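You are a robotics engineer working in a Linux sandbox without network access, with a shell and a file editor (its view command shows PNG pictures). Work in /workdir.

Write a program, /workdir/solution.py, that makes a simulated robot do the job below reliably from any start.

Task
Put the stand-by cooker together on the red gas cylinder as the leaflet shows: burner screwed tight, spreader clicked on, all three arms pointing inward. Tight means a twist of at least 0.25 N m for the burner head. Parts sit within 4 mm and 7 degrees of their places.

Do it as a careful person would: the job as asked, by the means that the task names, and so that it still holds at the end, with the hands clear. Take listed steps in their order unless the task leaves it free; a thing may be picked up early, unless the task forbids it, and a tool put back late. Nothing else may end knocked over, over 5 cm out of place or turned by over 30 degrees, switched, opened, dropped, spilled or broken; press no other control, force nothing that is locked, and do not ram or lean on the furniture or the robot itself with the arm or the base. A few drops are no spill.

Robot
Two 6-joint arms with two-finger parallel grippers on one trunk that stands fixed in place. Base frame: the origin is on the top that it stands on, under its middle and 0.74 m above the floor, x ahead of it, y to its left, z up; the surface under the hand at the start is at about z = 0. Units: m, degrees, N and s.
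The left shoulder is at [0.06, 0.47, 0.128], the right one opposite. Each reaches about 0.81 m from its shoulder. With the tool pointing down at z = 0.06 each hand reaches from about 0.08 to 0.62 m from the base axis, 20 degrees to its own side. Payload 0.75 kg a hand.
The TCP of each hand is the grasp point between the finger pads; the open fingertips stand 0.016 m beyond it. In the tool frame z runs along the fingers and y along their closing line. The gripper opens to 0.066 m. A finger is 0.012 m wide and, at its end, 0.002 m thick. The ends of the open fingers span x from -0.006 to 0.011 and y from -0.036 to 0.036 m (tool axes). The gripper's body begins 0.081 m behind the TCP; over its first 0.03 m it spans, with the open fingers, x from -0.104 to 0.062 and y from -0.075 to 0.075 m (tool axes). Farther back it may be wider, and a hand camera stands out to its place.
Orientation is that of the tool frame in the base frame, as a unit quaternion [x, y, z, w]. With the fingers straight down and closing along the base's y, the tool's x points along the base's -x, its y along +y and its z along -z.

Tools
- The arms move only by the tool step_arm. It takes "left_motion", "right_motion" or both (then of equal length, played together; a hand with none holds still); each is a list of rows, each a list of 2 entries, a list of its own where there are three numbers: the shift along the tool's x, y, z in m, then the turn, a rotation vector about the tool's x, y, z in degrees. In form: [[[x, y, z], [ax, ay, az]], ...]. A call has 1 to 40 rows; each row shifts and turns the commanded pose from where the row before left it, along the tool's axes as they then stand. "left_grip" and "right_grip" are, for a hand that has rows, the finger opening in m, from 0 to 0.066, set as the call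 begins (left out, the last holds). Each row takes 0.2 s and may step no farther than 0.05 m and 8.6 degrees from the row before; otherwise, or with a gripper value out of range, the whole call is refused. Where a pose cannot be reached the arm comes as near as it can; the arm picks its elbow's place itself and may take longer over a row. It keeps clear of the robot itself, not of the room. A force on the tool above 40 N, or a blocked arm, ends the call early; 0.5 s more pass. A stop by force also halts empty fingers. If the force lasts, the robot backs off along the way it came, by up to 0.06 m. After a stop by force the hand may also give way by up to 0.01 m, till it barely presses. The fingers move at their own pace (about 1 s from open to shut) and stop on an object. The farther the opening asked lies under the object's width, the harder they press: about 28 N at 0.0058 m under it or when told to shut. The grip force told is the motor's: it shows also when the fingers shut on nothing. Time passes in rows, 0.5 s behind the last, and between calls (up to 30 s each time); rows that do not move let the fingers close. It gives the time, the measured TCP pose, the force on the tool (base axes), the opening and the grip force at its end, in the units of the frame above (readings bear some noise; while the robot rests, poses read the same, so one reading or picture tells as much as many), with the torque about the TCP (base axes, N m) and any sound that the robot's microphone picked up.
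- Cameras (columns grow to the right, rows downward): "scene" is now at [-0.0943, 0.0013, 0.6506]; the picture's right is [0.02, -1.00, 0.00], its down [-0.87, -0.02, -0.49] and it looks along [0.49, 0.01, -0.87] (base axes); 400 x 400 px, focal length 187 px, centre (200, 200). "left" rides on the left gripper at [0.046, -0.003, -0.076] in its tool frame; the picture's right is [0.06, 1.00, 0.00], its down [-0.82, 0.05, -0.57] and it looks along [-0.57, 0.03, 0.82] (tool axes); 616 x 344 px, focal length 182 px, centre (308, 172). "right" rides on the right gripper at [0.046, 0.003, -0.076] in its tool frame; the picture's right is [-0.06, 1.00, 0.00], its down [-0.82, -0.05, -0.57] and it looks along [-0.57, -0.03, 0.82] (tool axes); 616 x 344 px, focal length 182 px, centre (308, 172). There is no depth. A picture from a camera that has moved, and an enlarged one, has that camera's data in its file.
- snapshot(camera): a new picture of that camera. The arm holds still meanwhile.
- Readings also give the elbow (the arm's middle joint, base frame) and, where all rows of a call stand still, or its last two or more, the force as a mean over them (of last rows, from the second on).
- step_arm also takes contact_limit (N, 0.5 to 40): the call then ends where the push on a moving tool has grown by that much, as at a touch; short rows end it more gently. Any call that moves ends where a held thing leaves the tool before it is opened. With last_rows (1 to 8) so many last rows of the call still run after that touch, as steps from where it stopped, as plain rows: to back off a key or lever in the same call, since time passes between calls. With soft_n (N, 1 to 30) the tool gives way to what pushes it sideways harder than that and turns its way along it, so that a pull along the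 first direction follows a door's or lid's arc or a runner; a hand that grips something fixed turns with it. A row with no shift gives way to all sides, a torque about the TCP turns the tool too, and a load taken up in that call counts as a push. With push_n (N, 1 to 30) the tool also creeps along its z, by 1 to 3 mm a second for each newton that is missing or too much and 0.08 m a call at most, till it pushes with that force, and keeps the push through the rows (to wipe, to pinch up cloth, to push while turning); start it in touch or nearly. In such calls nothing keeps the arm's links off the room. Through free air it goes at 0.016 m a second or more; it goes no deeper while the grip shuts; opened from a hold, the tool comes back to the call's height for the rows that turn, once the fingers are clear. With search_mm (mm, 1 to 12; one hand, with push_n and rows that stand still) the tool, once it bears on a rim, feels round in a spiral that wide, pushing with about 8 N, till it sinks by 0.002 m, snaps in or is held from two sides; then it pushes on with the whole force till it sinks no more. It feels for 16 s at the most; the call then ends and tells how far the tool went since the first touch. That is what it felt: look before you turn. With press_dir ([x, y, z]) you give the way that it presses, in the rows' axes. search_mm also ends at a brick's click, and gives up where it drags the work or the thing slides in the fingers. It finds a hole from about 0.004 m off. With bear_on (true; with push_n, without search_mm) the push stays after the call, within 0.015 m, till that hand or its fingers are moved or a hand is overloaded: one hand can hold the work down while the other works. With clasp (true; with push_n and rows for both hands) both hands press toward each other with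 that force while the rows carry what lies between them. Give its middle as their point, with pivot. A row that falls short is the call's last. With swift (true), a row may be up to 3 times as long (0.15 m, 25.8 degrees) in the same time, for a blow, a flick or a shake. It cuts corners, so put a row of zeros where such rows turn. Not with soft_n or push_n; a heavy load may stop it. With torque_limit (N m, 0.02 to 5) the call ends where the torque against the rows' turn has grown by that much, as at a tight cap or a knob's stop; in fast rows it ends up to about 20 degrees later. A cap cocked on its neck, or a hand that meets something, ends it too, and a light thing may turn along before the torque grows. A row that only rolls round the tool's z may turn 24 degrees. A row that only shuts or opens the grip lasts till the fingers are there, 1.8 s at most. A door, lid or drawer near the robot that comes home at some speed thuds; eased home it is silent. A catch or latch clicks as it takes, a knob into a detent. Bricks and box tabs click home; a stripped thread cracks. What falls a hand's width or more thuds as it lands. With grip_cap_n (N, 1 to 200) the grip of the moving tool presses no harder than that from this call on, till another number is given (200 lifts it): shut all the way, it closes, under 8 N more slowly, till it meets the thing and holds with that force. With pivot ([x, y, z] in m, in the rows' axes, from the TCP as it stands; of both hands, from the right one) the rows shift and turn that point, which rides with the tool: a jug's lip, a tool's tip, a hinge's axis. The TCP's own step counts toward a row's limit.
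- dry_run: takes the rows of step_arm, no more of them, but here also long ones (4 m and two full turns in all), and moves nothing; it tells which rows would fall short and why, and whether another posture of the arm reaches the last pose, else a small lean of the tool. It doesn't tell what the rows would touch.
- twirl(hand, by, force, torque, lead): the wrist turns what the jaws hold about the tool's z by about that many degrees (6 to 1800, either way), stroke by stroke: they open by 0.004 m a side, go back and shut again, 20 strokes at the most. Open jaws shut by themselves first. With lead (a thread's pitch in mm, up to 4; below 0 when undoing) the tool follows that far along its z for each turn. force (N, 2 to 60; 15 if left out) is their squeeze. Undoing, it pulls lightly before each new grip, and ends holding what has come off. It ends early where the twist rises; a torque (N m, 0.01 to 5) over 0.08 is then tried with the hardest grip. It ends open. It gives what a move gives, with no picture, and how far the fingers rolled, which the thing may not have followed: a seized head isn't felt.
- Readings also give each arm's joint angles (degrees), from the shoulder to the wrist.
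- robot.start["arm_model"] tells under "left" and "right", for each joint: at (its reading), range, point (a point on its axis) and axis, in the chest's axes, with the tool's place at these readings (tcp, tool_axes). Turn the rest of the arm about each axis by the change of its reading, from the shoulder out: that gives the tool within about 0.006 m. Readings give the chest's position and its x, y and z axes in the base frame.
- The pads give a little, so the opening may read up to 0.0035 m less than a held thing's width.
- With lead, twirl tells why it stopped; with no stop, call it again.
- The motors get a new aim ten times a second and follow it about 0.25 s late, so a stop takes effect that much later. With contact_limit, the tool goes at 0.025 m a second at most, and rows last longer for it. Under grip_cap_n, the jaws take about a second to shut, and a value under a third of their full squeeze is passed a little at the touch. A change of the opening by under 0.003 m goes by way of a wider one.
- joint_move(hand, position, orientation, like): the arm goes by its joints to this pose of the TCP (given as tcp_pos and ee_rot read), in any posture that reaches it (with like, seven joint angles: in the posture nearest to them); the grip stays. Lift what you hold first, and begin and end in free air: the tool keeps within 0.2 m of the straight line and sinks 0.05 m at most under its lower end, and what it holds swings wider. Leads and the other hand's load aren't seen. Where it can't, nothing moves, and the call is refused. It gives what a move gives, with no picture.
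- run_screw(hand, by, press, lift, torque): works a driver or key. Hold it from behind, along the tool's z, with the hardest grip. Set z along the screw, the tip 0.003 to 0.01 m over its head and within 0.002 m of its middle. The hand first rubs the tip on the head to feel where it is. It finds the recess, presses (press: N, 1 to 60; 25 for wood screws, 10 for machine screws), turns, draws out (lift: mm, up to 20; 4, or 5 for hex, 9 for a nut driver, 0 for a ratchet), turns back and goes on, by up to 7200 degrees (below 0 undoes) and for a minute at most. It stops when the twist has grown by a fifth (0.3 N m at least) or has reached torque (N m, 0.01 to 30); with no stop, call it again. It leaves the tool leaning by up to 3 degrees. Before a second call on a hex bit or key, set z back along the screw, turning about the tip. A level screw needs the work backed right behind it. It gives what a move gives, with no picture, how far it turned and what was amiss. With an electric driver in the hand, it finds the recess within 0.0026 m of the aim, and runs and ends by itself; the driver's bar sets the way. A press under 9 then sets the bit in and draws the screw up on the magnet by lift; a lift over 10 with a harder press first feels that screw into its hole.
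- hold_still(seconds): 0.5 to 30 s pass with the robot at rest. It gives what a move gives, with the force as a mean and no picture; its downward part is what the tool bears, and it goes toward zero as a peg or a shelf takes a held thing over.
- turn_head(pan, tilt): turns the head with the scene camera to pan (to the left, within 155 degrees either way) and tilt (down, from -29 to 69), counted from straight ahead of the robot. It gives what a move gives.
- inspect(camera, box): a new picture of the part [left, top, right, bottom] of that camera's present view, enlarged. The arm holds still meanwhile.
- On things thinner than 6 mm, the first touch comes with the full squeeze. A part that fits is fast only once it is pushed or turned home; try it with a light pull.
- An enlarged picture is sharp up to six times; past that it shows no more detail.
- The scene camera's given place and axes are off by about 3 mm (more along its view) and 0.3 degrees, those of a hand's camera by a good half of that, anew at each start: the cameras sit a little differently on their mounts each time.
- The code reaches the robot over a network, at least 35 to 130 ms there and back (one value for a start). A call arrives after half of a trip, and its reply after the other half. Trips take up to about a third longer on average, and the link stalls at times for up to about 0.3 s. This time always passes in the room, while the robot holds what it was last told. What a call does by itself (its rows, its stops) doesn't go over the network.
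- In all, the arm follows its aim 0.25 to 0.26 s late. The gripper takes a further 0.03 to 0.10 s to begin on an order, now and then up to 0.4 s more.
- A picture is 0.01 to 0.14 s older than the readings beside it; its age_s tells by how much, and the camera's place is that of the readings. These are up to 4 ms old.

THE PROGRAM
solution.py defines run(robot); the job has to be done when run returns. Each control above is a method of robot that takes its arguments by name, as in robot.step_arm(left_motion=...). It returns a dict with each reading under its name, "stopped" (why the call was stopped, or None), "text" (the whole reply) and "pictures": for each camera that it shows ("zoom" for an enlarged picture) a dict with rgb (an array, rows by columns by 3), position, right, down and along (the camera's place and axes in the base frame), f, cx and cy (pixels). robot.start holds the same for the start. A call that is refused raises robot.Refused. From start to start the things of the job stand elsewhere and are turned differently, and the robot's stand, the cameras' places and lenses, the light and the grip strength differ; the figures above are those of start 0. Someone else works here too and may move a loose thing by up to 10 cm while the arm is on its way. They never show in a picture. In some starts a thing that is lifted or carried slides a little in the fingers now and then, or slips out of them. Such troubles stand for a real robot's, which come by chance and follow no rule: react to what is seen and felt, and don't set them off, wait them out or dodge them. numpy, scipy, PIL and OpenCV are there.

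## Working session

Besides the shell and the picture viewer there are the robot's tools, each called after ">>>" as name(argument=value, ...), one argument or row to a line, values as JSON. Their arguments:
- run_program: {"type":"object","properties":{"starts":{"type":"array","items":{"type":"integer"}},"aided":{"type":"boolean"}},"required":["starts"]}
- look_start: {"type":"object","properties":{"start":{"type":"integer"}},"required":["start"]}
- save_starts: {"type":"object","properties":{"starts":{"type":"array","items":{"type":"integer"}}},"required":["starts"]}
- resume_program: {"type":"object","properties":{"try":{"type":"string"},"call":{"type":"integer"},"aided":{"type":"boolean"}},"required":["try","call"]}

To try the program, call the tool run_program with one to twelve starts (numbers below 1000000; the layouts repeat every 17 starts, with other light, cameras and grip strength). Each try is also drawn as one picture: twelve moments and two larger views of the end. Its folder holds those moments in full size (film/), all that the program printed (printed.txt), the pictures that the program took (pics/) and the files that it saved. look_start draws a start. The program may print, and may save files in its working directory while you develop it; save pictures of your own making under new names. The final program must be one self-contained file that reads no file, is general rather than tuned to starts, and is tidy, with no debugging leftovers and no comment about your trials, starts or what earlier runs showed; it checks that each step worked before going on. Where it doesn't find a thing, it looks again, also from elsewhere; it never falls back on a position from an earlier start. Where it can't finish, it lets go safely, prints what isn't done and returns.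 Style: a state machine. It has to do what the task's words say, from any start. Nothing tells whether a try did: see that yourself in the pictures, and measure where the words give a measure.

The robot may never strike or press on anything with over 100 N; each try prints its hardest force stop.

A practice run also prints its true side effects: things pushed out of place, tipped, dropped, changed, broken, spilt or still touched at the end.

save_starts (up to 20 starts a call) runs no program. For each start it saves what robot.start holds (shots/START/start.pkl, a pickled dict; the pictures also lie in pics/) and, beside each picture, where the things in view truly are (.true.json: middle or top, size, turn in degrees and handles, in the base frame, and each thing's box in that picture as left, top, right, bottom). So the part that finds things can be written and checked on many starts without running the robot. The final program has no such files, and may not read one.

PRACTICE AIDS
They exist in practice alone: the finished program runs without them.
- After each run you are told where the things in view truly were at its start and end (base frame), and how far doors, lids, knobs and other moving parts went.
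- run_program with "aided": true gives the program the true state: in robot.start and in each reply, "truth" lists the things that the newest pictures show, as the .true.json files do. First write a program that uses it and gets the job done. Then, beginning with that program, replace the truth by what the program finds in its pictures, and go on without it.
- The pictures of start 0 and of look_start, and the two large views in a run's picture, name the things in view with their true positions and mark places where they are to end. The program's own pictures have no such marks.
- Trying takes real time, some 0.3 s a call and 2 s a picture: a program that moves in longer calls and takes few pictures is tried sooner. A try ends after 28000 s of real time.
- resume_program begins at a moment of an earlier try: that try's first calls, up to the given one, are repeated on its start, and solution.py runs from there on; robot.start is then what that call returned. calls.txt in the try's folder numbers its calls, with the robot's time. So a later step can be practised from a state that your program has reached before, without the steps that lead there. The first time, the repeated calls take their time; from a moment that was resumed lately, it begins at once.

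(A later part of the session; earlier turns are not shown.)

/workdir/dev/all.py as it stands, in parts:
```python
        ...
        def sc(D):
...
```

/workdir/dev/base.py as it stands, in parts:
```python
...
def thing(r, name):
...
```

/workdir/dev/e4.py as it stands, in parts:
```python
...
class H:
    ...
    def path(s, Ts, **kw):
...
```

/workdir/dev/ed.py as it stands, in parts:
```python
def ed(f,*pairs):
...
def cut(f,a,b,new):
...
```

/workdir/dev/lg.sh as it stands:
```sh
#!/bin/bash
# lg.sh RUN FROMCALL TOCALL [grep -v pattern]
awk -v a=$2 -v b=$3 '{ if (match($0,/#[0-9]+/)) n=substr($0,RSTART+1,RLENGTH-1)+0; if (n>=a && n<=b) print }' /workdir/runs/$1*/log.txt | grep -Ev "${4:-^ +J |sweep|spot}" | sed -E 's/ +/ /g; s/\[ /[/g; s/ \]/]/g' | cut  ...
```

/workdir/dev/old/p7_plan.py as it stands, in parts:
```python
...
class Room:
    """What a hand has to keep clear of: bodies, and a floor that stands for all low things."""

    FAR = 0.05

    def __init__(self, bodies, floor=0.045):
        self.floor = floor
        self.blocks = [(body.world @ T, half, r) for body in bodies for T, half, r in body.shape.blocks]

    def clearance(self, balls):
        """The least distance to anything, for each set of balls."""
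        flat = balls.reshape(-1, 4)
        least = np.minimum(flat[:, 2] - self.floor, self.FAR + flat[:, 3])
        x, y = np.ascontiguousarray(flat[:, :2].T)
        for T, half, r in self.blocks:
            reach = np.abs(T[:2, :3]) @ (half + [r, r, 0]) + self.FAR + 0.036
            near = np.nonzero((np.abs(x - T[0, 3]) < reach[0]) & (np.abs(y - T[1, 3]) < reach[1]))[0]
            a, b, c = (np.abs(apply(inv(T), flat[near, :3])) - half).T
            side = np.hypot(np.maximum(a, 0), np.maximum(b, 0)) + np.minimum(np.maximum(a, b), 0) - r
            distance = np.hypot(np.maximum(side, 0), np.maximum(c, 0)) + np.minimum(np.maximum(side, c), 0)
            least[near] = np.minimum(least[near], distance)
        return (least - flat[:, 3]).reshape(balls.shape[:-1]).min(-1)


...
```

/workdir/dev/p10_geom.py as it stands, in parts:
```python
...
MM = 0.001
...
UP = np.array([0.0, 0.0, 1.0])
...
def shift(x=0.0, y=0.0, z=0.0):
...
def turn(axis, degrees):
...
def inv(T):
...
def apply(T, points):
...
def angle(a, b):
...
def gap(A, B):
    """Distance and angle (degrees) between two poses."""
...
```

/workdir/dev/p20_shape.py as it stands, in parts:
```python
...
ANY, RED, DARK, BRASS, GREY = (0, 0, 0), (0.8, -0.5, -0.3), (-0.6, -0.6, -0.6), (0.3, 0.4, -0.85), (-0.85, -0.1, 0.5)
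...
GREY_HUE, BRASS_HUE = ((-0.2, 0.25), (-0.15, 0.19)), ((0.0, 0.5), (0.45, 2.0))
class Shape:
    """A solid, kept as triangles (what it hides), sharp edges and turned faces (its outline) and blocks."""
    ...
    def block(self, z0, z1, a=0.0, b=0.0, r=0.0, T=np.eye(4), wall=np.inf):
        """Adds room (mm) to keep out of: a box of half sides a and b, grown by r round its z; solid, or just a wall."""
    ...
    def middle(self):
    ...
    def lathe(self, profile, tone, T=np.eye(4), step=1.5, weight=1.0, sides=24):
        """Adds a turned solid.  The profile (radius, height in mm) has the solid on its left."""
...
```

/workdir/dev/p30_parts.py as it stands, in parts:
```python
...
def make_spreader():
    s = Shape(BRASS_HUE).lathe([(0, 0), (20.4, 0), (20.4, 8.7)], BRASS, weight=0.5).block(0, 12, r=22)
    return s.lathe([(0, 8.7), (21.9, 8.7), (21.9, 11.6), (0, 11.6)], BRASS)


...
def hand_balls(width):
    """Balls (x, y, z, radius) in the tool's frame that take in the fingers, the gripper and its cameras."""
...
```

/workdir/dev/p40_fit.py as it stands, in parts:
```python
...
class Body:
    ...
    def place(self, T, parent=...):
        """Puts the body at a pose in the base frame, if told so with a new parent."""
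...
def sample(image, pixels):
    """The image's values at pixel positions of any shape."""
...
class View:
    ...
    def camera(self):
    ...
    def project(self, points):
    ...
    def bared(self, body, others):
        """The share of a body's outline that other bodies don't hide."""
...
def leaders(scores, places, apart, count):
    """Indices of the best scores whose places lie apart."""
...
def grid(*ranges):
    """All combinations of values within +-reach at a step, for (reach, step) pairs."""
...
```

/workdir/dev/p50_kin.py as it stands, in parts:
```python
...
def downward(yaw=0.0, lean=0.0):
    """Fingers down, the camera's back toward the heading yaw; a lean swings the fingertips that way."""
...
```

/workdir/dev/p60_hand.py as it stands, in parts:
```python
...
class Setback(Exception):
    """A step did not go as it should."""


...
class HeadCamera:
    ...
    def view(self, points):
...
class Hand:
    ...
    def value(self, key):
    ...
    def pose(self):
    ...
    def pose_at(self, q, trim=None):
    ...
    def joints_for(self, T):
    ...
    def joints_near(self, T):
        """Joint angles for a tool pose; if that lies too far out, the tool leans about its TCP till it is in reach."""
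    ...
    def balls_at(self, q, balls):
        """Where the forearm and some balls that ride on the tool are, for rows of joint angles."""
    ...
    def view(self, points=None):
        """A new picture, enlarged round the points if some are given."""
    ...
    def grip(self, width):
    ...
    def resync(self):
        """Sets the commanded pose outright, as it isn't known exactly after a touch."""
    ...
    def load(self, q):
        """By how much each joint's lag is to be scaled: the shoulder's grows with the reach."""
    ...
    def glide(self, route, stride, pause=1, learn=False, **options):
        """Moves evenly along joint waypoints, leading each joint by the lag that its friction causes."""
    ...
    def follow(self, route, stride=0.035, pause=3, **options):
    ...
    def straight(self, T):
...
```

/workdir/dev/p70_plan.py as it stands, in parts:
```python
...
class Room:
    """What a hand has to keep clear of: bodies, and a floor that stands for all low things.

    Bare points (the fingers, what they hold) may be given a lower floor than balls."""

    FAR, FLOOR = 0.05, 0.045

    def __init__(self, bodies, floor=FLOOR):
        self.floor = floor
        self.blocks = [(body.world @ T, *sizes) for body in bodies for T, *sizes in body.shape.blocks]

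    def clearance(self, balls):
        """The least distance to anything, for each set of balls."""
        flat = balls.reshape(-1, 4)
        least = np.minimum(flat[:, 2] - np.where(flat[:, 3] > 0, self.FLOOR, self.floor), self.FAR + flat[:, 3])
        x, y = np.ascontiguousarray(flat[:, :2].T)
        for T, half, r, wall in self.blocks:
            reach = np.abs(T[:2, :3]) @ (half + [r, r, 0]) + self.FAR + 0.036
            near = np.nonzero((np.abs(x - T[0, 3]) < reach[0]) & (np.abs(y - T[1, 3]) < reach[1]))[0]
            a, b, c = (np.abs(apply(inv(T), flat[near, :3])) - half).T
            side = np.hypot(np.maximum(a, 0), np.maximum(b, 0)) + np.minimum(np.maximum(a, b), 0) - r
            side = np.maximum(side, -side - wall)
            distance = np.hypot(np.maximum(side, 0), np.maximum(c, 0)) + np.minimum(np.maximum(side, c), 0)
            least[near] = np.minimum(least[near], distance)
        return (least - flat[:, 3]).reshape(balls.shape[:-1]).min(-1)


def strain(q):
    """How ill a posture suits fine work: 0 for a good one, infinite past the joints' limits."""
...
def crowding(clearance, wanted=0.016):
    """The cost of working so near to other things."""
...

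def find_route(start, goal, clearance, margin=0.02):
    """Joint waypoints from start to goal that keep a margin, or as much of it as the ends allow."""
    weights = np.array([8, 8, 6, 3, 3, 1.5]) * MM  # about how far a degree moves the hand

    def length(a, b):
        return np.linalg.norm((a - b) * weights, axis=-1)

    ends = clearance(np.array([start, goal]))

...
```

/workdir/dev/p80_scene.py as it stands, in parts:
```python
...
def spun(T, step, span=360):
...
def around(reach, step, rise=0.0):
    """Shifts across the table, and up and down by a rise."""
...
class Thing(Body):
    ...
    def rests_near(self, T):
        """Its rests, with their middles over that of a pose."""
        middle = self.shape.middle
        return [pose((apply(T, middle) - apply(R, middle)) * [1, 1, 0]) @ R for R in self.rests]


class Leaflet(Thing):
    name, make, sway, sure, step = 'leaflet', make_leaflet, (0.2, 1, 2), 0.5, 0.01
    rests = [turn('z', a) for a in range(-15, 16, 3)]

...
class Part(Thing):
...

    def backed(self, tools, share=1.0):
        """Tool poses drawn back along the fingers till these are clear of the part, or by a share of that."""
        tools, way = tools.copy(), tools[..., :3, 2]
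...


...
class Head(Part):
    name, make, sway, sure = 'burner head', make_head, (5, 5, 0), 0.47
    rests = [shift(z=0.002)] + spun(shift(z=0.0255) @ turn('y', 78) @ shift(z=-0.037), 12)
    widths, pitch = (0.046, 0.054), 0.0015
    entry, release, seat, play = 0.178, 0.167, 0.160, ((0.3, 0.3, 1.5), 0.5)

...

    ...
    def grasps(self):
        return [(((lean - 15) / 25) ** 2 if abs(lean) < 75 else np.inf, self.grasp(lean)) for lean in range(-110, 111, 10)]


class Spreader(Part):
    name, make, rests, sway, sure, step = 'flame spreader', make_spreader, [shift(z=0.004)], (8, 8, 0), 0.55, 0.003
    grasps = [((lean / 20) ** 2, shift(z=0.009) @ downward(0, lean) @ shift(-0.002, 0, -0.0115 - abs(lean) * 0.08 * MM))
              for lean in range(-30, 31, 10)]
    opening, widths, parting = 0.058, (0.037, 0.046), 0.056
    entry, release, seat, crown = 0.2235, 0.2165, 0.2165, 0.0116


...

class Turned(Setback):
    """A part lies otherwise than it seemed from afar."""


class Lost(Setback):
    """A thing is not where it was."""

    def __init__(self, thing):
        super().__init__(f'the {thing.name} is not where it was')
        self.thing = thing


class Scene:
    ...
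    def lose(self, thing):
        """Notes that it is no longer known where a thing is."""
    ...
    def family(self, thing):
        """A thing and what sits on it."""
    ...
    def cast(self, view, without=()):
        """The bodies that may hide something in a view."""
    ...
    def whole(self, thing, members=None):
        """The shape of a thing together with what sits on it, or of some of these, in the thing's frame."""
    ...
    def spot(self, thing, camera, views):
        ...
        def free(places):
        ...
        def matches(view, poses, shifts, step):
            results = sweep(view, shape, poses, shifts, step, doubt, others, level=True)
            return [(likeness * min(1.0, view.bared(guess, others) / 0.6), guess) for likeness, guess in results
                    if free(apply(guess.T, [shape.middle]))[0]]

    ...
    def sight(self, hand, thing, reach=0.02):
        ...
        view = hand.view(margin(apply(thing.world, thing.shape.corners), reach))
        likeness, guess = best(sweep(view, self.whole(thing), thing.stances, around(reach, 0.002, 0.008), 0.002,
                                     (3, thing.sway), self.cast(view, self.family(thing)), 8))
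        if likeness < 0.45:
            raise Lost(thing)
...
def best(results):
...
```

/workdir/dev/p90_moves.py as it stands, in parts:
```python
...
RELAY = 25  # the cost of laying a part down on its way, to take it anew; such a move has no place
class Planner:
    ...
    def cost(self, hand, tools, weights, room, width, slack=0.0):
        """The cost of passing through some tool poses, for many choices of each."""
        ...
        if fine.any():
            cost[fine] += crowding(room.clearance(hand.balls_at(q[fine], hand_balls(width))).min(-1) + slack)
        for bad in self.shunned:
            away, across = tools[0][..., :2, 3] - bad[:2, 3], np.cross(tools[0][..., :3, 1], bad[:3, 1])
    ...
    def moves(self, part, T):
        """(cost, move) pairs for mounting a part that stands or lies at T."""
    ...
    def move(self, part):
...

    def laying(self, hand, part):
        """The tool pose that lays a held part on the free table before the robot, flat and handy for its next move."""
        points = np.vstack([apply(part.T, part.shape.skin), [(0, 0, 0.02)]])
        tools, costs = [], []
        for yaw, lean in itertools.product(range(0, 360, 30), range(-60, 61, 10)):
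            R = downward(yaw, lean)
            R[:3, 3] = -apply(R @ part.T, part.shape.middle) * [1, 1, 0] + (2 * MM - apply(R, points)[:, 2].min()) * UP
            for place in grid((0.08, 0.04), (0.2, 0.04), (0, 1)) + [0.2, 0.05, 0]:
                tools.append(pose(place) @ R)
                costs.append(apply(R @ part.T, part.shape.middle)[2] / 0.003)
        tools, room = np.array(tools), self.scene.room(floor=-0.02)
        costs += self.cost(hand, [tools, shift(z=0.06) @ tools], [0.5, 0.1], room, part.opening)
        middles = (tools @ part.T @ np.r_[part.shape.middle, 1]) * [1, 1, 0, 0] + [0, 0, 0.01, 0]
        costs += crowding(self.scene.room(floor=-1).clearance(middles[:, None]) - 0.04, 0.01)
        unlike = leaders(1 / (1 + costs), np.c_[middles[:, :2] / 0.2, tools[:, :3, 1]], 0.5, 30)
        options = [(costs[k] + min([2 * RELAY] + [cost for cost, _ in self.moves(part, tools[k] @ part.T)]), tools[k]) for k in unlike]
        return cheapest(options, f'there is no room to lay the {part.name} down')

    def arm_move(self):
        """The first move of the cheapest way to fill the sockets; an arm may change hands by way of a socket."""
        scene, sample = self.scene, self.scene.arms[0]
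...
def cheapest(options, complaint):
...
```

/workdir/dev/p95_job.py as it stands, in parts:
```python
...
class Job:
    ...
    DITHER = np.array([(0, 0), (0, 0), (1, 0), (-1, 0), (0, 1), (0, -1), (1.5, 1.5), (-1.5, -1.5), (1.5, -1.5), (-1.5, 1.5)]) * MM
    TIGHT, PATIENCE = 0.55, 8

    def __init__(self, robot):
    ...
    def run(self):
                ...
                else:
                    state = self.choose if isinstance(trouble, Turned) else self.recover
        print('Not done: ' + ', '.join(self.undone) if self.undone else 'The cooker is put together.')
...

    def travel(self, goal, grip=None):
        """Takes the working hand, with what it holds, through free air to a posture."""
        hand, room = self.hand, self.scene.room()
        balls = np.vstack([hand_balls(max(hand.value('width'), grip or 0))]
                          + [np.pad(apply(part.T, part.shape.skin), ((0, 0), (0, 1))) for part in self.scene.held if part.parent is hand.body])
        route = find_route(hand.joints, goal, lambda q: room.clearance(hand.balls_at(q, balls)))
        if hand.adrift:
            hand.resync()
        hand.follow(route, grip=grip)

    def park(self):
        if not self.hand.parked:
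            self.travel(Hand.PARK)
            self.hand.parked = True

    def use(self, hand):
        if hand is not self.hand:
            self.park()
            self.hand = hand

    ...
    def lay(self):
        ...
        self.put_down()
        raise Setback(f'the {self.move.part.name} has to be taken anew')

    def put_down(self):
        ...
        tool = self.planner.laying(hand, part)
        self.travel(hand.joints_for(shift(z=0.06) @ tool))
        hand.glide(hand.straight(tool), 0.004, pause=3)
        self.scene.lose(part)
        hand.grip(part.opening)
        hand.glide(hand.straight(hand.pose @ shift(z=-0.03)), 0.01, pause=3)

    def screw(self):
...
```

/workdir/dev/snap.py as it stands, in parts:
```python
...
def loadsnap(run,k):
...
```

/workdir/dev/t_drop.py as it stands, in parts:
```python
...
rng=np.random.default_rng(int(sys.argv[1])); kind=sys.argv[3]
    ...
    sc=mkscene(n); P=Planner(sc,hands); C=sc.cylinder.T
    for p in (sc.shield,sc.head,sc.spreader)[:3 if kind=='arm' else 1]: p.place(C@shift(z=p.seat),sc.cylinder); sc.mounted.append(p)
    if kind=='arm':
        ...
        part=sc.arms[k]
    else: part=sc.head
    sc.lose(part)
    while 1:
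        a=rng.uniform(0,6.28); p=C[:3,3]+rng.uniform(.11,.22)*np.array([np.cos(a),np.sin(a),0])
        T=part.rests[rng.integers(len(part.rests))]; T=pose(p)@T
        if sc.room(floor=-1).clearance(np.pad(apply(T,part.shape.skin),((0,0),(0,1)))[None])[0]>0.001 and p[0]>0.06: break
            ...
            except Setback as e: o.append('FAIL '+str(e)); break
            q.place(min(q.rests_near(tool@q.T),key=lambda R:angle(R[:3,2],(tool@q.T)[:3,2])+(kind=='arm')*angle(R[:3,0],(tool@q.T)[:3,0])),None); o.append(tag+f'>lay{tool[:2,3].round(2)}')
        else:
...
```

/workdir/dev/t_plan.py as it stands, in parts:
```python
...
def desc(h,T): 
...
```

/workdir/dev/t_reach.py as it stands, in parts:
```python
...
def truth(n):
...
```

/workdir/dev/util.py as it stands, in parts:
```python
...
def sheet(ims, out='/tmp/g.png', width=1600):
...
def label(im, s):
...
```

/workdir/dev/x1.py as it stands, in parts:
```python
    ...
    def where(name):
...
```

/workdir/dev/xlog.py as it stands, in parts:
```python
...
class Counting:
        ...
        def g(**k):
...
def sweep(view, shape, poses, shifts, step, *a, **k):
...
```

```bash
cd /workdir; W=220 dev/lg.sh 032_start222 174 196 '^ +J ' | head -70; cd dev; python3 pm.py 530 032_start222:45-53; python3 - <<'E'
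import json,glob
for n in (1,5,12):
    d=json.load(open(glob.glob(f'/workdir/shots/{n}/pics/*scene.true.json')[0]))
    d=d if isinstance(d,list) else d.get('things',d)
    for t in d:
        if 'spreader' in t['name'] or 'board' in t['name']: print(n,{k:v for k,v in t.items() if k not in('box',)})
E
```

```text
== choose #174 t=375 real=811
== pick #174 t=375 real=812 left flame spreader grasp[2. 0. 20.5 0. 180. 0.] place[0. 0. 0. 0. 0. 20.]
 #175 l join0 t=380 p=[358.4 145.8 265.3] F=[-5.9 6.3 -3.2] tw=0.04 r=-31.7 w=66.0 
 #176 l step28 {'left_grip': 0.058} t=386 p=[343.5 379.4 71.] F=[5.6 -1.5 -1.4] tw=-0.07 r=82.1 w=58.1 
 sweep 2x2205 0.4s [(1.17, [336.0, 363.0, 5.0]), (1.16, [337.0, 359.0, 4.0]), (1.15, [337.0, 359.0, 5.0])]
 sight flame spreader [336.3 362.6 4.8 15.7 4.7 0.] moved [-2. 1.8 0.8] v045
!! pick Turned('the flame spreader lies otherwise than planned for')
== choose #177 t=386 real=821
== pick #177 t=386 real=822 left flame spreader grasp[2. 0. 20.5 0. 180. 0.] place[0. 0. 0. 0. 0. 20.]
 #178 l step10 {'left_grip': 0.058} t=390 p=[342.1 343.4 71.5] F=[0. -0.2 2.] tw=-0.01 r=139.7 w=58.1 
 sweep 2x2205 0.4s [(0.73, [337.0, 360.0, 7.0]), (0.69, [337.0, 361.0, 9.0]), (0.61, [340.0, 352.0, 9.0])]
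 sight flame spreader [337.2 360.5 7.3 -1.4 -2.5 0.] moved [0.9 -2.1 2.5] v046
!! pick Turned('the flame spreader lies otherwise than planned for')
== choose #179 t=390 real=828
== pick #179 t=390 real=829 left flame spreader grasp[2. 0. 20.5 0. 180. 0.] place[0. 0. 0. 0. 0. 20.]
 #180 l step12 {'left_grip': 0.058} t=394 p=[334.9 363.4 75.5] F=[5.2 -2.8 -1.] tw=-0.04 r=74.3 w=58.1 
 sweep 2x2205 0.4s [(1.05, [337.0, 358.0, 5.0]), (1.05, [337.0, 358.0, 5.0]), (1.05, [337.0, 358.0, 5.0])]
 sight flame spreader [337. 358.4 4.7 -13.3 0.8 -0.] moved [-0.3 -2.1 -2.5] v047
!! pick Turned('the flame spreader lies otherwise than planned for')
== choose #181 t=394 real=836
== pick #181 t=394 real=836 left flame spreader grasp[2. 0. 20.5 0. 180. 0.] place[0. 0. 0. 0. 0. 20.]
 #182 l step9 {'left_grip': 0.058} t=397 p=[339.9 376.9 73.1] F=[-0.4 -1.1 1.9] tw=-0.04 r=83.8 w=58.1 
 sweep 2x2205 0.4s [(1.16, [337.0, 359.0, 4.0]), (1.16, [337.0, 359.0, 5.0]), (1.16, [337.0, 359.0, 4.0])]
 sight flame spreader [336.9 359. 4.3 -11. -0.9 -0.] moved [-0. 0.6 -0.4] v048
 #184 l step5 t=399 p=[335.8 374.4 72.4] F=[5.9 -0.7 -1.2] tw=0.04 r=87.6 w=58.1 
 #185 l step9 t=402 p=[336. 367.7 46.9] F=[0.6 0.4 3.6] tw=-0.05 r=87.2 w=58.1 
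 refine ['flam [-0.1 -0.4 0.2 -0. 0.2 0.]'] sp92 v049
 #187 l step8 t=404 p=[337.1 364.3 25.1] F=[0.8 -0.5 3.2] tw=-0.03 r=86.5 w=58.1 
 refine ['flam [0.2 0. 0.1 -0.1 0.5 -0.]'] sp91 v050
 #189 l step1 {'left_grip': 0} t=406 p=[336.9 363.4 24.7] F=[-2.2 0.6 3.3] tw=0.01 r=85.6 w=42.5 
== lift #189 t=406 real=858
 #190 l step12 t=409 p=[338.7 364.1 85.6] F=[0.1 -1.4 -5.4] tw=-0.00 r=89.6 w=42.5 
 sweep 25x357 0.6s [(1.06, [339.0, 365.0, 85.0]), (1.06, [339.0, 366.0, 86.0]), (1.05, [339.0, 366.0, 86.0])]
 gauge 1.06 [-1.2 -0. 0.1 0. -0.1 0.] -> [-1.3 0. 0. -0.1 1. 0.] v051
== carry #191 t=409 real=866
 #192 l step13 t=413 p=[357.2 149.1 266.5] F=[-6.2 6.3 -4.9] tw=0.02 r=146.8 w=42.5 
 sweep 1x2205 1.9s [(0.73, [356.0, 151.0, 2.0]), (0.73, [356.0, 151.0, 2.0]), (0.73, [356.0, 151.0, 2.0])]
 sweep 49x9 1.3s [(0.83, [356.0, 151.0, 1.0]), (0.53, [354.0, 152.0, 4.0]), (0.2, [355.0, 150.0, 2.0])]
 sight cylinder [356.1 150.7 1.8 0.6 0.2 25.7] moved [-0.8 1.8 0.4] v052
 #194 l step5 t=418 p=[358.8 149.1 269.2] F=[-5.8 7.9 -5.8] tw=-0.02 r=146.4 w=42.5 
 sweep 25x357 0.7s [(1.08, [359.0, 151.0, 270.0]), (1.08, [359.0, 151.0, 269.0]), (1.08, [359.0, 151.0, 269.0])]
 gauge 1.06 [-1.3 0. 0. -0.1 1. 0.] -> [-1.5 0. 0.1 -0.3 1.6 0.] v053
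== mate #195 t=418 real=889 left flame spreader grasp[2. 0. 20.5 0. 180. 0.] place[0. 0. 0. 0. 0. 70.]
 #196 l step7 t=421 p=[357.2 149.9 250.9] F=[6.7 -8.4 2.3] tw=-0.01 r=147.1 w=42.5 
 refine ['flam [-0.1 -0. 0.1 0.1 -0.1 0.]', 'cyli [-0.2 -0.2 -0.1 0. 0. -0.]'] sp90 cy68 sh83 he77 so87 so79 v054
 LOOK [1.2 -0. 228.8] tilt [0.2 -0.4 0.4]
1 {'name': 'flame spreader', 'centre': [0.334, 0.359, 0.01], 'size': [0.044, 0.043, 0.012], 'yaw': -150.0, 'tilt': 13, 'foot_top_z': [-0.002, 0.023]}
1 {'name': 'burner board', 'centre': [0.371, 0.301, 0.011], 'size': [0.08, 0.14, 0.022], 'yaw': -91.0, 'tilt': 0, 'foot_top_z': [0.0, 0.022]}
5 {'name': 'flame spreader', 'centre': [0.456, 0.318, 0.006], 'size': [0.044, 0.043, 0.012], 'yaw': -88.0, 'tilt': 0, 'foot_top_z': [0.0, 0.012]}
5 {'name': 'burner board', 'centre': [0.452, 0.246, 0.011], 'size': [0.08, 0.14, 0.022], 'yaw': -92.0, 'tilt': 0, 'foot_top_z': [0.0, 0.022]}
12 {'name': 'flame spreader', 'centre': [0.381, 0.254, 0.012], 'size': [0.044, 0.043, 0.012], 'yaw': 96.0, 'tilt': 17, 'foot_top_z': [-0.002, 0.025]}
12 {'name': 'burner board', 'centre': [0.348, 0.21, 0.011], 'size': [0.08, 0.14, 0.022], 'yaw': -98.0, 'tilt': 0, 'foot_top_z': [0.0, 0.022]}
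```

View /tmp/g.png

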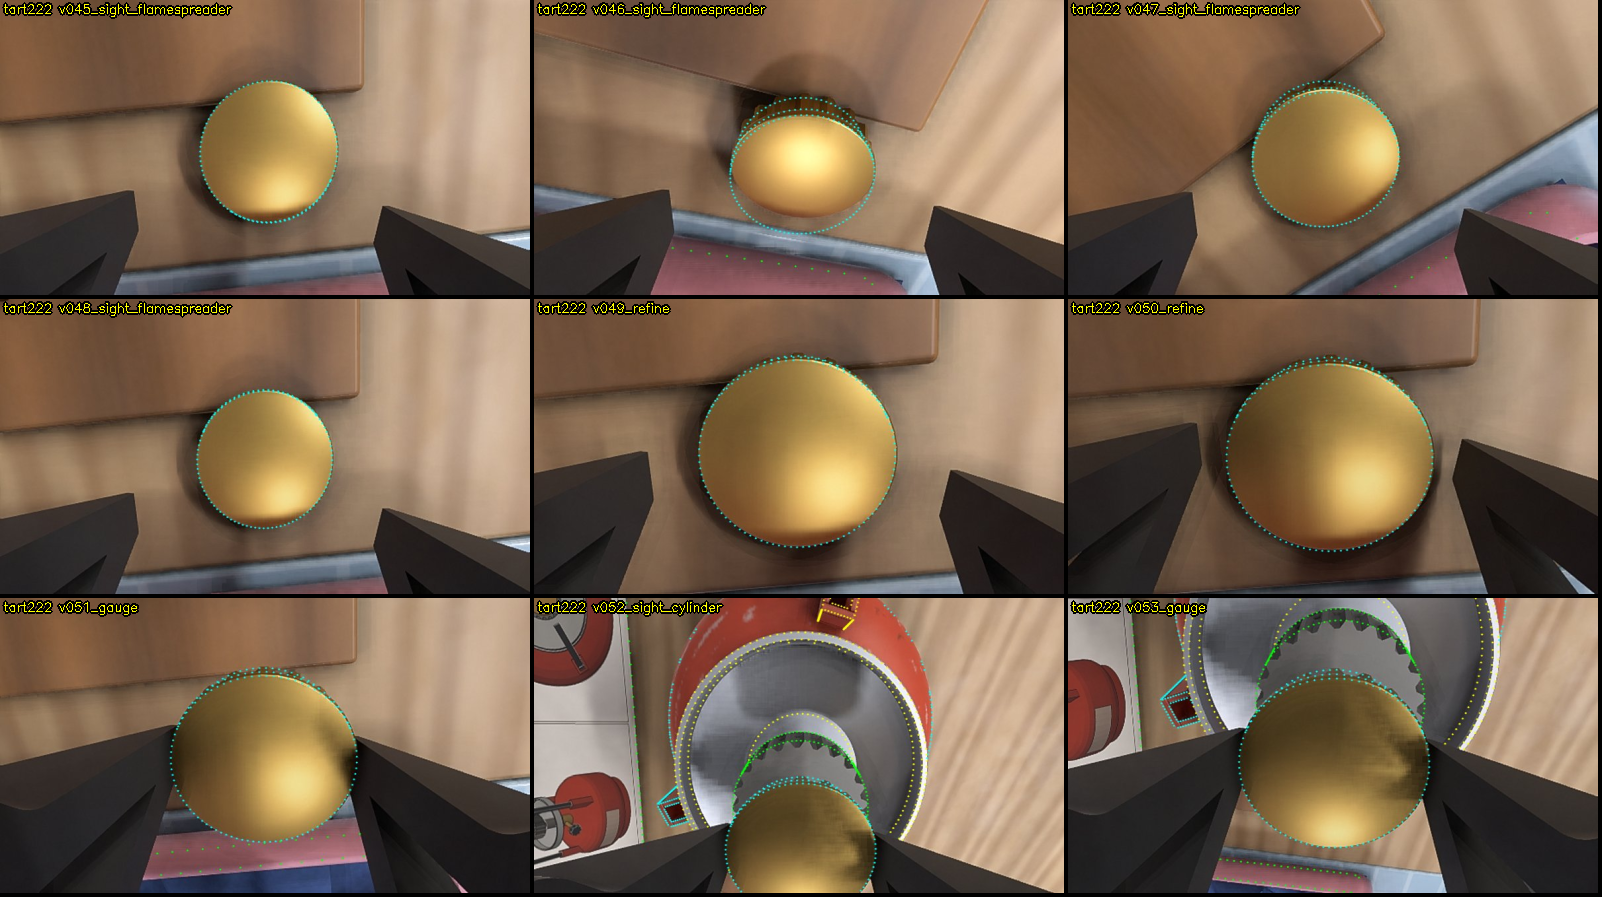

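```bash
cd /workdir; for d in runs/0{29,30,31,32}_*; do n=${d##*start}; l=$((n%17)); if [ $l = 1 -o $l = 12 ]; then echo $d L$l; grep -E 'spot flame|sight flame' $d/log.txt | sed -E 's/ +/ /g' | head -4; fi; done; ls dev; cat dev/all.py
```

```text
runs/029_start1 L1
 spot flame spreader True [332.6 357.5 4. -13.2 3.6 0. ]
 spot flame spreader True [331.7 356.1 4. -4.8 -6.3 0. ]
 spot flame spreader True [331.8 356.1 4. -4.8 -6.6 0. ]
 sight flame spreader [331.9 357.2 5. -13.2 0.7 -0.8] moved [0.1 1.1 1. ] v069
runs/030_start205 L1
 spot flame spreader True [335.7 359.9 4. -14.5 2.4 -0. ]
 sight flame spreader [334.7 358.5 4.5 -11.8 -0.1 0.3] moved [-1. -1.4 0.5] v050
runs/030_start216 L12
 spot flame spreader True [385.5 259.2 4. -17.5 4.6 -0. ]
 spot flame spreader True [385.4 258.8 4. -17.3 4.9 0.1]
 spot flame spreader True [385.5 258.9 4. -17.6 4.7 -0. ]
 spot flame spreader True [385.5 258.8 4. -17.6 4.7 -0. ]
runs/031_start222 L1
 spot flame spreader True [338.2 360.8 4. -14.2 2.8 -0. ]
 sight flame spreader [336.5 358.6 4. -9.8 -0.7 0. ] moved [-1.8 -2.2 0. ] v044
runs/031_start233 L12
 spot flame spreader True [383.1 254.6 4. -18. 5. 0. ]
 sight flame spreader [381. 252.7 6.5 -17.9 5.5 -0.1] moved [-2. -1.9 2.5] v052
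runs/032_start222 L1
 spot flame spreader True [338.2 360.8 4. -14.3 2.8 -0. ]
 sight flame spreader [336.3 362.6 4.8 15.7 4.7 0. ] moved [-2. 1.8 0.8] v045
 sight flame spreader [337.2 360.5 7.3 -1.4 -2.5 0. ] moved [ 0.9 -2.1 2.5] v046
 sight flame spreader [337. 358.4 4.7 -13.3 0.8 -0. ] moved [-0.3 -2.1 -2.5] v047
all.py
base.py
build.sh
e1.py
e2.py
e3.py
e4.py
e5.py
ed.py
h0.py
lg.sh
mates.py
mont.py
old
p10_geom.py
p20_shape.py
p30_parts.py
p40_fit.py
p50_kin.py
p60_hand.py
p70_plan.py
p80_scene.py
p90_moves.py
p95_job.py
pm.py
snap.py
t1.py
t2.py
t_det.py
t_det2.py
t_det3.py
t_det4.py
t_drop.py
t_lie.py
t_plan.py
t_rand.py
t_reach.py
t_tray.py
t_tray2.py
t_tune.py
t_tune2.py
t_tune3.py
tp.sh
util.py
vs.py
x0.py
x1.py
x2.py
x3.py
x4.py
x5.py
xlog.py
xres.py
import sys; sys.path.insert(0,'/workdir/dev')
from util import *
from util import grid as gridpic
import glob as _g
for _f in sorted(_g.glob('/workdir/dev/p[0-9]*_*.py')): exec(compile(open(_f).read(),_f,'exec'))
def readpose(r, h):
    T = np.eye(4); T[:3, :3] = Rotation.from_quat(r[h + '_ee_rot']).as_matrix(); T[:3, 3] = r[h + '_tcp_pos']; return T
def start(n): return pickle.load(open(f'/workdir/shots/{n}/start.pkl','rb'))
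def tune(make,D,keys,S,sweeps=4,delta=0.5,others=lambda v:(),spreads=(1,.5)):
    for it in range(sweeps):
        for v,b,w in S: b.shape=make(D,b)
        for v,b,w in S: fit([(v,b)],others(v),spreads=spreads)
        def sc(D):
            t=0;n=0
            for v,b,w in S:
                b.shape=make(D,b); rows=v.outline(b,others(v)); px,nr,dp=v.marks(b.world,rows)
                o,c=v.edges_near(px,nr,rows[:,6:9],4.)
                wt=rows[:,9]*v.holds(px)
                t+=w*((c*np.exp(-.5*(o/np.hypot(.8,.3*MM*v.f/dp)[:,None])**2)).max(1)@wt)/wt.sum(); n+=w
            return t/n
        s0=sc(D)
        for k in keys:
            d=delta
            a,c=sc({**D,k:D[k]-d}),sc({**D,k:D[k]+d})
            den=a+c-2*s0
            x=np.clip((a-c)/(2*den),-2,2) if den<0 else 2*np.sign(c-a)
            s1=sc({**D,k:D[k]+x*d})
            if s1>s0: D[k]+=x*d; s0=s1
        print(round(s0,4),{k:round(float(D[k]),2) for k in keys},flush=True)
    for v,b,w in S: b.shape=make(D,b)
```

```bash
cd /workdir/dev; mkdir -p old/r032; cp p[0-9]*.py xlog.py old/r032/; cat ed.py xres.py build.sh; python3 - <<'E'
from ed import *
ed('p30_parts.py',
"""    s = Shape(BRASS_HUE).lathe([(0, 0), (20.4, 0), (20.4, 8.7)], BRASS, weight=0.5).block(0, 12, r=22)""",
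"""    s = Shape(BRASS_HUE).lathe([(0, 7), (4.5, 7), (4.5, 0), (20.4, 0), (20.4, 8.7)], BRASS, weight=0.5).block(0, 12, r=22)""")
ed('p70_plan.py',
'''    """What a hand has to keep clear of: bodies, and a floor that stands for all low things.

    Bare points (the fingers, what they hold) may be given a lower floor than balls."""
''','''    """What a hand has to keep clear of: bodies, and a floor that stands for all low things."""
''',
"np.minimum(flat[:, 2] - np.where(flat[:, 3] > 0, self.FLOOR, self.floor), self.FAR + flat[:, 3])",
"np.minimum(flat[:, 2] - self.floor, self.FAR + flat[:, 3])",
'''def find_route(''','''def stooping(balls):
    """The cost of bringing more than the fingers down among the low things, for each set of balls."""
    height = np.where(balls[..., 3] > 0, balls[..., 2] - balls[..., 3], np.inf).min(-1)
    return np.minimum(crowding(height - Room.FLOOR), 30 + crowding(height - 0.008))


def find_route(''')
ed('p80_scene.py',
'''        return [pose((apply(T, middle) - apply(R, middle)) * [1, 1, 0]) @ R for R in self.rests]
''','''        return [pose((apply(T, middle) - apply(R, middle)) * [1, 1, 0]) @ R for R in self.rests]

    def credit(self, view, T):
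        """How well a view agrees with a pose in what the outline doesn't tell."""
        return 1.0
''',
'''    def backed(self, tools, share=1.0):''','''    def settled(self, T):
        """The rest that it falls into when it is let go at a pose."""
        rests = np.concatenate(np.array(self.rests_near(T))[:, None] @ np.array(self.spins))
        return rests[np.argmax((rests[:, :3, :3] * T[:3, :3]).sum((1, 2)))]

    def backed(self, tools, share=1.0):''',
'''    rests = [shift(z=0.002)] + spun(shift(z=0.0255) @ turn('y', 78) @ shift(z=-0.037), 12)
''','''    rests = [shift(z=0.002), *spun(shift(z=0.0255) @ turn('y', 78) @ shift(z=-0.037), 12),
             *spun(shift(z=0.001) @ turn('y', 165) @ shift(z=-0.063), 30)]
''',
'''for lean in range(-110, 111, 10)]''','''for lean in (*range(-110, 111, 10), 135)]''',
'''    name, make, rests, sway, sure, step = 'flame spreader', make_spreader, [shift(z=0.004)], (8, 8, 0), 0.55, 0.003
''','''    name, make, sway, sure, step = 'flame spreader', make_spreader, (8, 8, 0), 0.55, 0.003
    rests = [shift(z=0.004), shift(z=0.014) @ turn('y', 180)]
''',
'''    opening, widths, parting = 0.058, (0.037, 0.046), 0.056
    entry, release, seat, crown = 0.2235, 0.2165, 0.2165, 0.0116
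''','''    grasps += [(np.inf, shift(z=0.0086) @ downward(0, 135) @ shift(0.0022, 0, -0.0165))]
    opening, widths, parting = 0.058, (0.034, 0.046), 0.056
    entry, release, seat, crown = 0.2235, 0.2165, 0.2165, 0.0116

    def credit(self, view, T):
        """Only its underside has a dark hole in the middle."""
        under = apply(inv(T), view.camera[:3, 3])[2] < 0
        face = apply(T, grid((0.012, MM), (0.012, MM), (0, 1)) + self.crown * UP * (not under))
        light = cv2.GaussianBlur(sample(view.rgb, view.project(face)).mean(-1).reshape(25, 25), (0, 0), 1.2) + 5
        holed = (light / cv2.morphologyEx(light, cv2.MORPH_CLOSE, np.ones((13, 13))))[7:-7, 7:-7].min() < 0.65
        return 1.0 if holed == under else 0.6
''',
'''            return [(likeness * min(1.0, view.bared(guess, others) / 0.6), guess) for likeness, guess in results
                    if free(apply(guess.T, [shape.middle]))[0]]''',
'''            return [(likeness * thing.credit(view, guess.T) * min(1.0, view.bared(guess, others) / 0.6), guess)
                    for likeness, guess in results if free(apply(guess.T, [shape.middle]))[0]]''',
'''        likeness, guess = best(sweep(view, self.whole(thing), thing.stances, around(reach, 0.002, 0.008), 0.002,
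                                     (3, thing.sway), self.cast(view, self.family(thing)), 8))
''','''        results = sweep(view, self.whole(thing), thing.stances, around(reach, 0.002, 0.008), 0.002,
                        (3, thing.sway), self.cast(view, self.family(thing)), 8)
        likeness, guess = best((likeness * thing.credit(view, guess.T) - min(angle(guess.T[:3, 2], thing.T[:3, 2]), 25) / 600, guess)
                               for likeness, guess in results)
''',
'''class Turned(Setback):
    """A part lies otherwise than it seemed from afar."""
''','''class Turned(Setback):
    """A part lies otherwise than it seemed from afar."""

    remedy = 'choose'


class Laid(Setback):
    """A part had to be laid down on its way."""

    remedy = 'survey'
''')
ed('p60_hand.py','''    """A step did not go as it should."""
''','''    """A step did not go as it should; remedy names the state that deals with it."""

    remedy = 'recover'
''')
ed('p90_moves.py',
'''            cost[fine] += crowding(room.clearance(hand.balls_at(q[fine], hand_balls(width))).min(-1) + slack)
''','''            balls = hand.balls_at(q[fine], hand_balls(width))
            cost[fine] += np.maximum(crowding(room.clearance(balls) + slack), stooping(balls)).max(-1)
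''')
cut('p90_moves.py','    def laying(self','    def arm_move(self','''    def laying(self, hand, part):
        """The tool pose from which a held part comes to lie on the free table, the right way up and handy to take."""
        points = np.vstack([apply(part.T, part.shape.skin), [(0, 0, 0.02)]])
        places = [pose((*place, z)) for place in grid((0.08, 0.04), (0.2, 0.04)) + [0.2, 0.05] for z in (0.002, 0.03)]
        tools, costs = [], []
        for yaw, lean in itertools.product(range(0, 360, 30), range(-55, 76, 10)):
            R = downward(yaw, lean)
            R[:3, 3] = -apply(R @ part.T, part.shape.middle) * [1, 1, 0] - apply(R, points)[:, 2].min() * UP
            rest = part.settled(R @ part.T)
            tools += [place @ R for place in places]
            costs += [(min(gap(rest, R @ part.T)[1], 80) / 12) ** 2 + 4 * RELAY * (rest[2, 2] < -0.5)] * len(places)
        tools, room = np.array(tools), self.scene.room(floor=-0.02)
        middles = tools @ part.T @ np.r_[part.shape.middle, 1]
        costs += middles[:, 2] / 0.003 + self.cost(hand, [tools, shift(z=0.06) @ tools], [0.5, 0.1], room, part.opening)
        costs += crowding(self.scene.room(floor=-1).clearance(middles[:, None] * [1, 1, 0, 0] + [0, 0, 0.01, 0]) - 0.04, 0.01)
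        unlike = leaders(1 / (1 + costs), np.c_[middles[:, :2] / 0.2, tools[:, :3, 1]], 0.5, 30)
        sequels = [min(2 * RELAY, *(cost for cost, _ in self.moves(part, part.settled(tools[k] @ part.T)))) for k in unlike]
        return cheapest(zip(costs[unlike] + sequels, tools[unlike]), f'there is no room to lay the {part.name} down')

''')
ed('p95_job.py',
"state = self.choose if isinstance(trouble, Turned) else self.recover","state = getattr(self, getattr(trouble, 'remedy', 'recover'))",
"""        raise Setback(f'the {self.move.part.name} has to be taken anew')""","""        raise Laid(f'the {self.move.part.name} has to be taken anew')""",
"""        self.travel(hand.joints_for(shift(z=0.06) @ tool))
        hand.glide(hand.straight(tool), 0.004, pause=3)
        self.scene.lose(part)
        hand.grip(part.opening)
        hand.glide(hand.straight(hand.pose @ shift(z=-0.03)), 0.01, pause=3)
""","""        self.travel(hand.joints_for(shift(z=0.06) @ tool))
        hand.glide(hand.straight(tool), 0.004, pause=3)
        self.scene.lose(part)
        hand.grip(part.opening)
        hand.follow(hand.straight(shift(z=0.06) @ tool), 0.01)
""")
E
cat > t_hole.py <<'E'
from snap import *
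import re
def ratio(self, view, T):
    under = apply(inv(T), view.camera[:3, 3])[2] < 0
    face = apply(T, grid((0.012, MM), (0.012, MM), (0, 1)) + self.crown * UP * (not under))
    light = cv2.GaussianBlur(sample(view.rgb, view.project(face)).mean(-1).reshape(25, 25), (0, 0), 1.2) + 5
    return (light / cv2.morphologyEx(light, cv2.MORPH_CLOSE, np.ones((13, 13))))[7:-7, 7:-7].min()
import glob
for run in sorted(glob.glob('/workdir/runs/03[12]_*')):
    o=[]
    for f in sorted(glob.glob(run+'/v*_sight_flamespreader.jpg')):
        k=int(f.split('/')[-1][1:4]); sc,v,d=loadsnap(run.split('/')[-1],k); o.append(f'{k}:{ratio(sc.spreader,v,sc.spreader.world):.2f}')
    print(run[-12:],*o)
E
python3 t_hole.py
```

```text
def ed(f,*pairs):
    s=open('/workdir/dev/'+f).read()
    for a,b in zip(pairs[::2],pairs[1::2]):
        assert s.count(a)==1,(s.count(a),a)
        s=s.replace(a,b)
    open('/workdir/dev/'+f,'w').write(s)
def cut(f,a,b,new):
    s=open('/workdir/dev/'+f).read(); assert s.count(a)==1,(s.count(a),a)
    i=s.index(a); j=s.index(b,i+len(a)) if b else len(s)
    open('/workdir/dev/'+f,'w').write(s[:i]+new+s[j:])
RESUME = ('shield', 'head')
#!/bin/bash
cd /workdir; cat dev/p[0-9]*_*.py "$@" > solution.py; python3 -c "import ast;ast.parse(open('solution.py').read())"
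031_start222 44:0.99
031_start224
031_start225 51:1.00
031_start226 61:0.97 66:1.00
031_start227 54:1.00
031_start228 45:0.94
031_start229
031_start230
031_start232 44:0.94
031_start233 52:1.00
031_start234 43:0.98
031_start235
032_start222 45:0.98 46:1.00 47:1.00 48:1.00
032_start224
032_start229 64:1.00
032_start230 47:0.98
032_start232 52:0.97
032_start234 47:0.92
032_start235 45:1.00
032_start237 64:0.99
032_start238 61:0.98 67:0.30 72:0.37 77:0.30 80:0.34
032_start240 50:1.00 52:1.00 57:1.00
032_start248 45:0.99
032_start253 47:0.97
```

```bash
cd /workdir/dev; python3 - <<'E'
from ed import *
cut('p95_job.py','    def travel(self','    def park(self','''    def travel(self, goal, grip=None):
        """Takes the working hand, with what it holds, through free air to a posture; to a low one it comes from above."""
        hand, room = self.hand, self.scene.room()
        carried = [np.pad(apply(part.T, part.shape.skin), ((0, 0), (0, 1))) for part in self.scene.held if part.parent is hand.body]
        balls = np.vstack([hand_balls(max(hand.value('width'), grip or 0)), *carried])

        def clearance(q):
            return room.clearance(hand.balls_at(q, balls))

        stops, end = [hand.joints, goal], hand.pose_at(goal)
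        over = hand.joints_near(shift(z=self.CRUISE - end[2, 3]) @ end)
        if end[2, 3] + 0.06 < self.CRUISE < hand.pose[2, 3] + 0.02 and np.isfinite(strain(over)) and clearance(over[None])[0] > 0.02:
            stops.insert(1, over)
        route = [q for start, stop in zip(stops, stops[1:]) for q in find_route(start, stop, clearance)]
        if hand.adrift:
            hand.resync()
        hand.follow(route, grip=grip)

''')
ed('p95_job.py',"    TIGHT, PATIENCE = 0.55, 8\n","""    CRUISE = 0.25  # the height at which a hand crosses the table
    TIGHT = 0.55  # the twist (N m) read at which the burner head is taken to be tight
    PATIENCE = 10  # how many setbacks a step may have
""")
E
cat tp.sh; bash tp.sh | sed -E 's/ \[[^]]*\]//g' > /tmp/new.txt; cat /tmp/new.txt | grep -v leaflet; nproc
```

```text
python3 t_plan.py 0 1 2 3 4 5 6 7 8 > /tmp/a.txt 2>&1 & python3 t_plan.py 9 10 11 12 13 14 15 16 > /tmp/b.txt 2>&1; wait; cat /tmp/a.txt /tmp/b.txt | grep -v 'leaflet True'
0 lsh> L0 lhe> L20 TURN l L0 320 e49 r-0 p101 lsp> L10 rF0>2 L10 rE2>0 L50 rW1>1 L42 4s
1 lsh> L0 lhe> L10 TURN l L0 320 e73 r-0 p92 lsp> L0 lF2>1 L0 rW0>2 L50 rF1>0 L40 4s
2 lsh> L0 lhe> L-20 TURN l L0 320 e64 r-0 p95 lsp> L10 rF0>2 L20 lE2>1 L50 rE1>0 L42 4s
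3 lsh> L-10 lhe> L50 TURN l L16 140 e39 r-16 p100 lsp> L20 rE2>0 L42 rW0>1 L42 rF1>2 L10 4s
4 lsh> L0 rhe> L10 TURN r L0 320 e62 r0 p96 lsp> L20 rE2>0 L42 rW0>1 L35 rF1>2 L0 5s
5 lsh> L0 lhe> L20 TURN l L0 320 e58 r-0 p98 lsp> L10 rF0>2 L10 lE2>1 L50 rE1>0 L42 4s
6 lsh> L20 lhe> L30 TURN r L0 320 e52 r0 p100 lsp> L-30 rF0>2 L10 rE2>0 L42 rW1>1 L42 4s
7 lsh> L0 lhe> L10 TURN l L0 320 e69 r-0 p93 lsp> L10 rF0>2 L10 lF0*>1 L0 rE2>0 L50 rF1>2 L10 6s
8 lsh> L-10 lhe> L20 TURN r L0 320 e39 r0 p105 lsp> L20 rE2>0 L42 rW0>1 L42 rF1>2 L0 3s
9 lsh> L0 lhe> L20 TURN l L0 320 e43 r-0 p103 lsp> L10 rF0>2 L10 rE2>0 L42 lE0*>1 L42 rF1>2 L10 5s
10 lsh> L0 lhe> L10 TURN l L0 320 e85 r-0 p89 lsp> L0 rF0>2 L40 lF2>0 L0 lE1>1 L42 5s
11 lsh> L0 lhe> L30 TURN l L0 320 e73 r-0 p92 lsp> L-10 rF0>2 L20 lF0*>1 L0 rE2>0 L50 rF1>2 L20 5s
12 lsh> L0 rhe> L20 TURN l L0 320 e59 r-0 p97 lsp> L10 rF0>2 L10 rE2>0 L42 lE0*>1 L42 rF1>2 L10 5s
13 lsh> L0 lhe> L10 TURN l L0 320 e65 r-0 p95 lsp> L10 rF0>2 L30 lF0*>1 L0 rE2>0 L57 rF1>2 L30 5s
14 lsh> L0 lhe> L20 TURN l L0 320 e44 r-0 p103 lsp> L10 rF0>2 L10 rE2>0 L50 rW1>1 L42 5s
15 lsh> L0 lhe> L10 TURN l L0 320 e72 r-0 p92 lsp> L0 rF0>2 L10 lF0*>1 L0 rE2>0 L42 rF1>2 L10 5s
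16 lsh> L0 rhe> L20 TURN l L0 320 e48 r-0 p101 lsp> L10 rF0>2 L10 rE2>0 L42 rW1>1 L42 3s
2
```

```bash
cd /workdir/dev; python3 - <<'E'
from ed import *
ed('t_drop.py',"[:3 if kind=='arm' else 1]","[:{'arm':3,'spr':2}.get(kind,1)]","    else: part=sc.head\n","    else: part=sc.spreader if kind=='spr' else sc.head\n",
"T=part.rests[rng.integers(len(part.rests))];","T=part.rests[rng.integers({'spr':1,'inv':31}.get(kind,0),len(part.rests))];",
"q.place(min(q.rests_near(tool@q.T),key=lambda R:angle(R[:3,2],(tool@q.T)[:3,2])+(kind=='arm')*angle(R[:3,0],(tool@q.T)[:3,0])),None); o.append(tag+f'>lay{tool[:2,3].round(2)}')",
"R=q.settled(tool@q.T); o.append(tag+f'>lay{tool[:3,3].round(2)}L{lean(tool)}off{gap(R,tool@q.T)[1]:.0f}up{R[2,2]:.1f} '+desc(m.hand,tool)); q.place(R,None)")
E
python3 t_drop.py 1 12 spr | grep -v leaflet > /tmp/a.txt & python3 t_drop.py 2 12 inv | grep -v leaflet > /tmp/b.txt; wait; cat /tmp/a.txt /tmp/b.txt
```

```text
L8 p[ 0.42 -0.05] r0.13 k-1 r*L135>lay[ 0.13 -0.16  0.06]L45off90up1.0 e128 r51 p64 r*L20>0 OK 12s
L8 p[ 0.44 -0.06] r0.14 k-1 r*L135>lay[ 0.13 -0.16  0.06]L45off90up1.0 e128 r51 p64 r*L20>0 OK 14s
L14 p[ 0.39 -0.1 ] r0.16 k-1 FAIL no hand can take the flame spreader 0s
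L7 p[0.16 0.04] r0.11 k-1 FAIL no hand can take the flame spreader 0s
L14 p[ 0.17 -0.  ] r0.15 k-1 r*L135>lay[0.13 0.12 0.06]L45off90up1.0 e82 r51 p41 l*L10>0 OK 14s
L12 p[0.13 0.07] r0.12 k-1 l*L135>lay[0.23 0.24 0.06]L45off90up1.0 e115 r-31 p84 l*L10>0 OK 24s
L6 p[0.33 0.09] r0.14 k-1 l*L135>lay[0.13 0.09 0.06]L45off90up1.0 e98 r38 p84 r*L10>0 OK 15s
L6 p[ 0.08 -0.02] r0.22 k-1 r*L135>lay[ 0.13 -0.16  0.06]L45off90up1.0 e128 r51 p64 r*L10>0 OK 13s
L12 p[0.23 0.16] r0.13 k-1 l*L135>lay[0.23 0.24 0.06]L45off90up1.0 e115 r-31 p84 l*L10>0 OK 25s
L16 p[ 0.43 -0.01] r0.17 k-1 r*L135>lay[0.15 0.2  0.06]L45off90up1.0 e59 r-33 p37 l*L10>0 OK 11s
L4 p[ 0.08 -0.17] r0.20 k-1 r*L135>lay[ 0.13 -0.16  0.06]L45off90up1.0 e144 r70 p43 r*L10>0 OK 24s
L1 p[0.24 0.18] r0.12 k-1 l*L135>lay[0.13 0.25 0.06]L45off90up1.0 e129 r31 p80 l*L0>0 OK 22s
L14 p[0.25 0.22] r0.20 k-2 l*L135>lay[0.15 0.16 0.03]L35off22up0.2 e139 r56 p39 l*L50>0 OK 29s
L7 p[ 0.11 -0.04] r0.19 k-2 r*L135>lay[ 0.13 -0.16  0.03]L35off22up0.2 e105 r-17 p83 r*L50>0 OK 39s
L16 p[0.4  0.07] r0.14 k-2 l*L135>lay[0.13 0.21 0.03]L35off22up0.2 e138 r-43 p56 l*L50>0 OK 39s
L3 p[ 0.21 -0.04] r0.13 k-2 r*L135>lay[0.17 0.14 0.03]L35off22up0.2 e73 r-24 p36 l*L50>0 OK 40s
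L12 p[ 0.1  -0.13] r0.22 k-2 r*L135>lay[ 0.13 -0.16  0.03]L35off23up0.2 e114 r-30 p73 r*L50>0 OK 41s
L11 p[0.2  0.19] r0.13 k-2 l*L135>lay[0.11 0.21 0.03]L35off22up0.2 e129 r32 p67 l*L50>0 OK 29s
L5 p[0.1  0.05] r0.21 k-2 r*L135>lay[ 0.15 -0.14  0.03]L35off22up0.2 e135 r56 p38 r*L50>0 OK 16s
L13 p[0.25 0.3 ] r0.21 k-2 l*L135>lay[0.11 0.2  0.03]L35off22up0.2 e150 r60 p36 l*L50>0 OK 15s
L8 p[0.36 0.18] r0.21 k-2 l*L135>lay[0.17 0.21 0.03]L35off22up0.2 e139 r-47 p51 l*L50>0 OK 18s
L8 p[0.16 0.08] r0.17 k-2 r*L135>lay[0.17 0.14 0.03]L35off22up0.2 e74 r-24 p36 l*L50>0 OK 17s
L10 p[0.16 0.04] r0.20 k-2 r*L135>lay[0.11 0.14 0.03]L35off22up0.2 e70 r33 p45 l*L50>0 OK 13s
L7 p[0.13 0.06] r0.13 k-2 FAIL no hand can take the burner head 0s
```

```bash
cd /workdir/dev; python3 - <<'E'
from t_reach import truth
import numpy as np, collections
D=collections.defaultdict(list)
for n in range(17):
    for k,ts in truth(n).items():
        for t in ts: D[k].append((n,*t['centre'][:2],t['foot_top_z'][1],*t['size'][:2]))
for k,v in D.items():
    a=np.array(v); print(f'{k:28s}',len(v),'x',a[:,1].min(),a[:,1].max(),'y',a[:,2].min(),a[:,2].max(),'top',a[:,3].max(),'size',a[:,4:].max(0))
for k in D:
    if 'egg' in k or 'board' in k: print(k,[(int(r[0]),r[1],r[2]) for r in D[k]][:20])
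E
python3 - <<'E'
import sys; sys.path.insert(0,'/workdir/dev')
from util import *
ims=[label(np.array(Image.open(f'/workdir/shots/{n}/pics/000_scene.png').convert('RGB')),str(n)) for n in (0,3,4,6,8,10,12,15)]
sheet(ims,'/tmp/g.png',1620)
E
```

```text
Traceback (most recent call last):
  File "<stdin>", line 6, in <module>
KeyError: 'foot_top_z'
```

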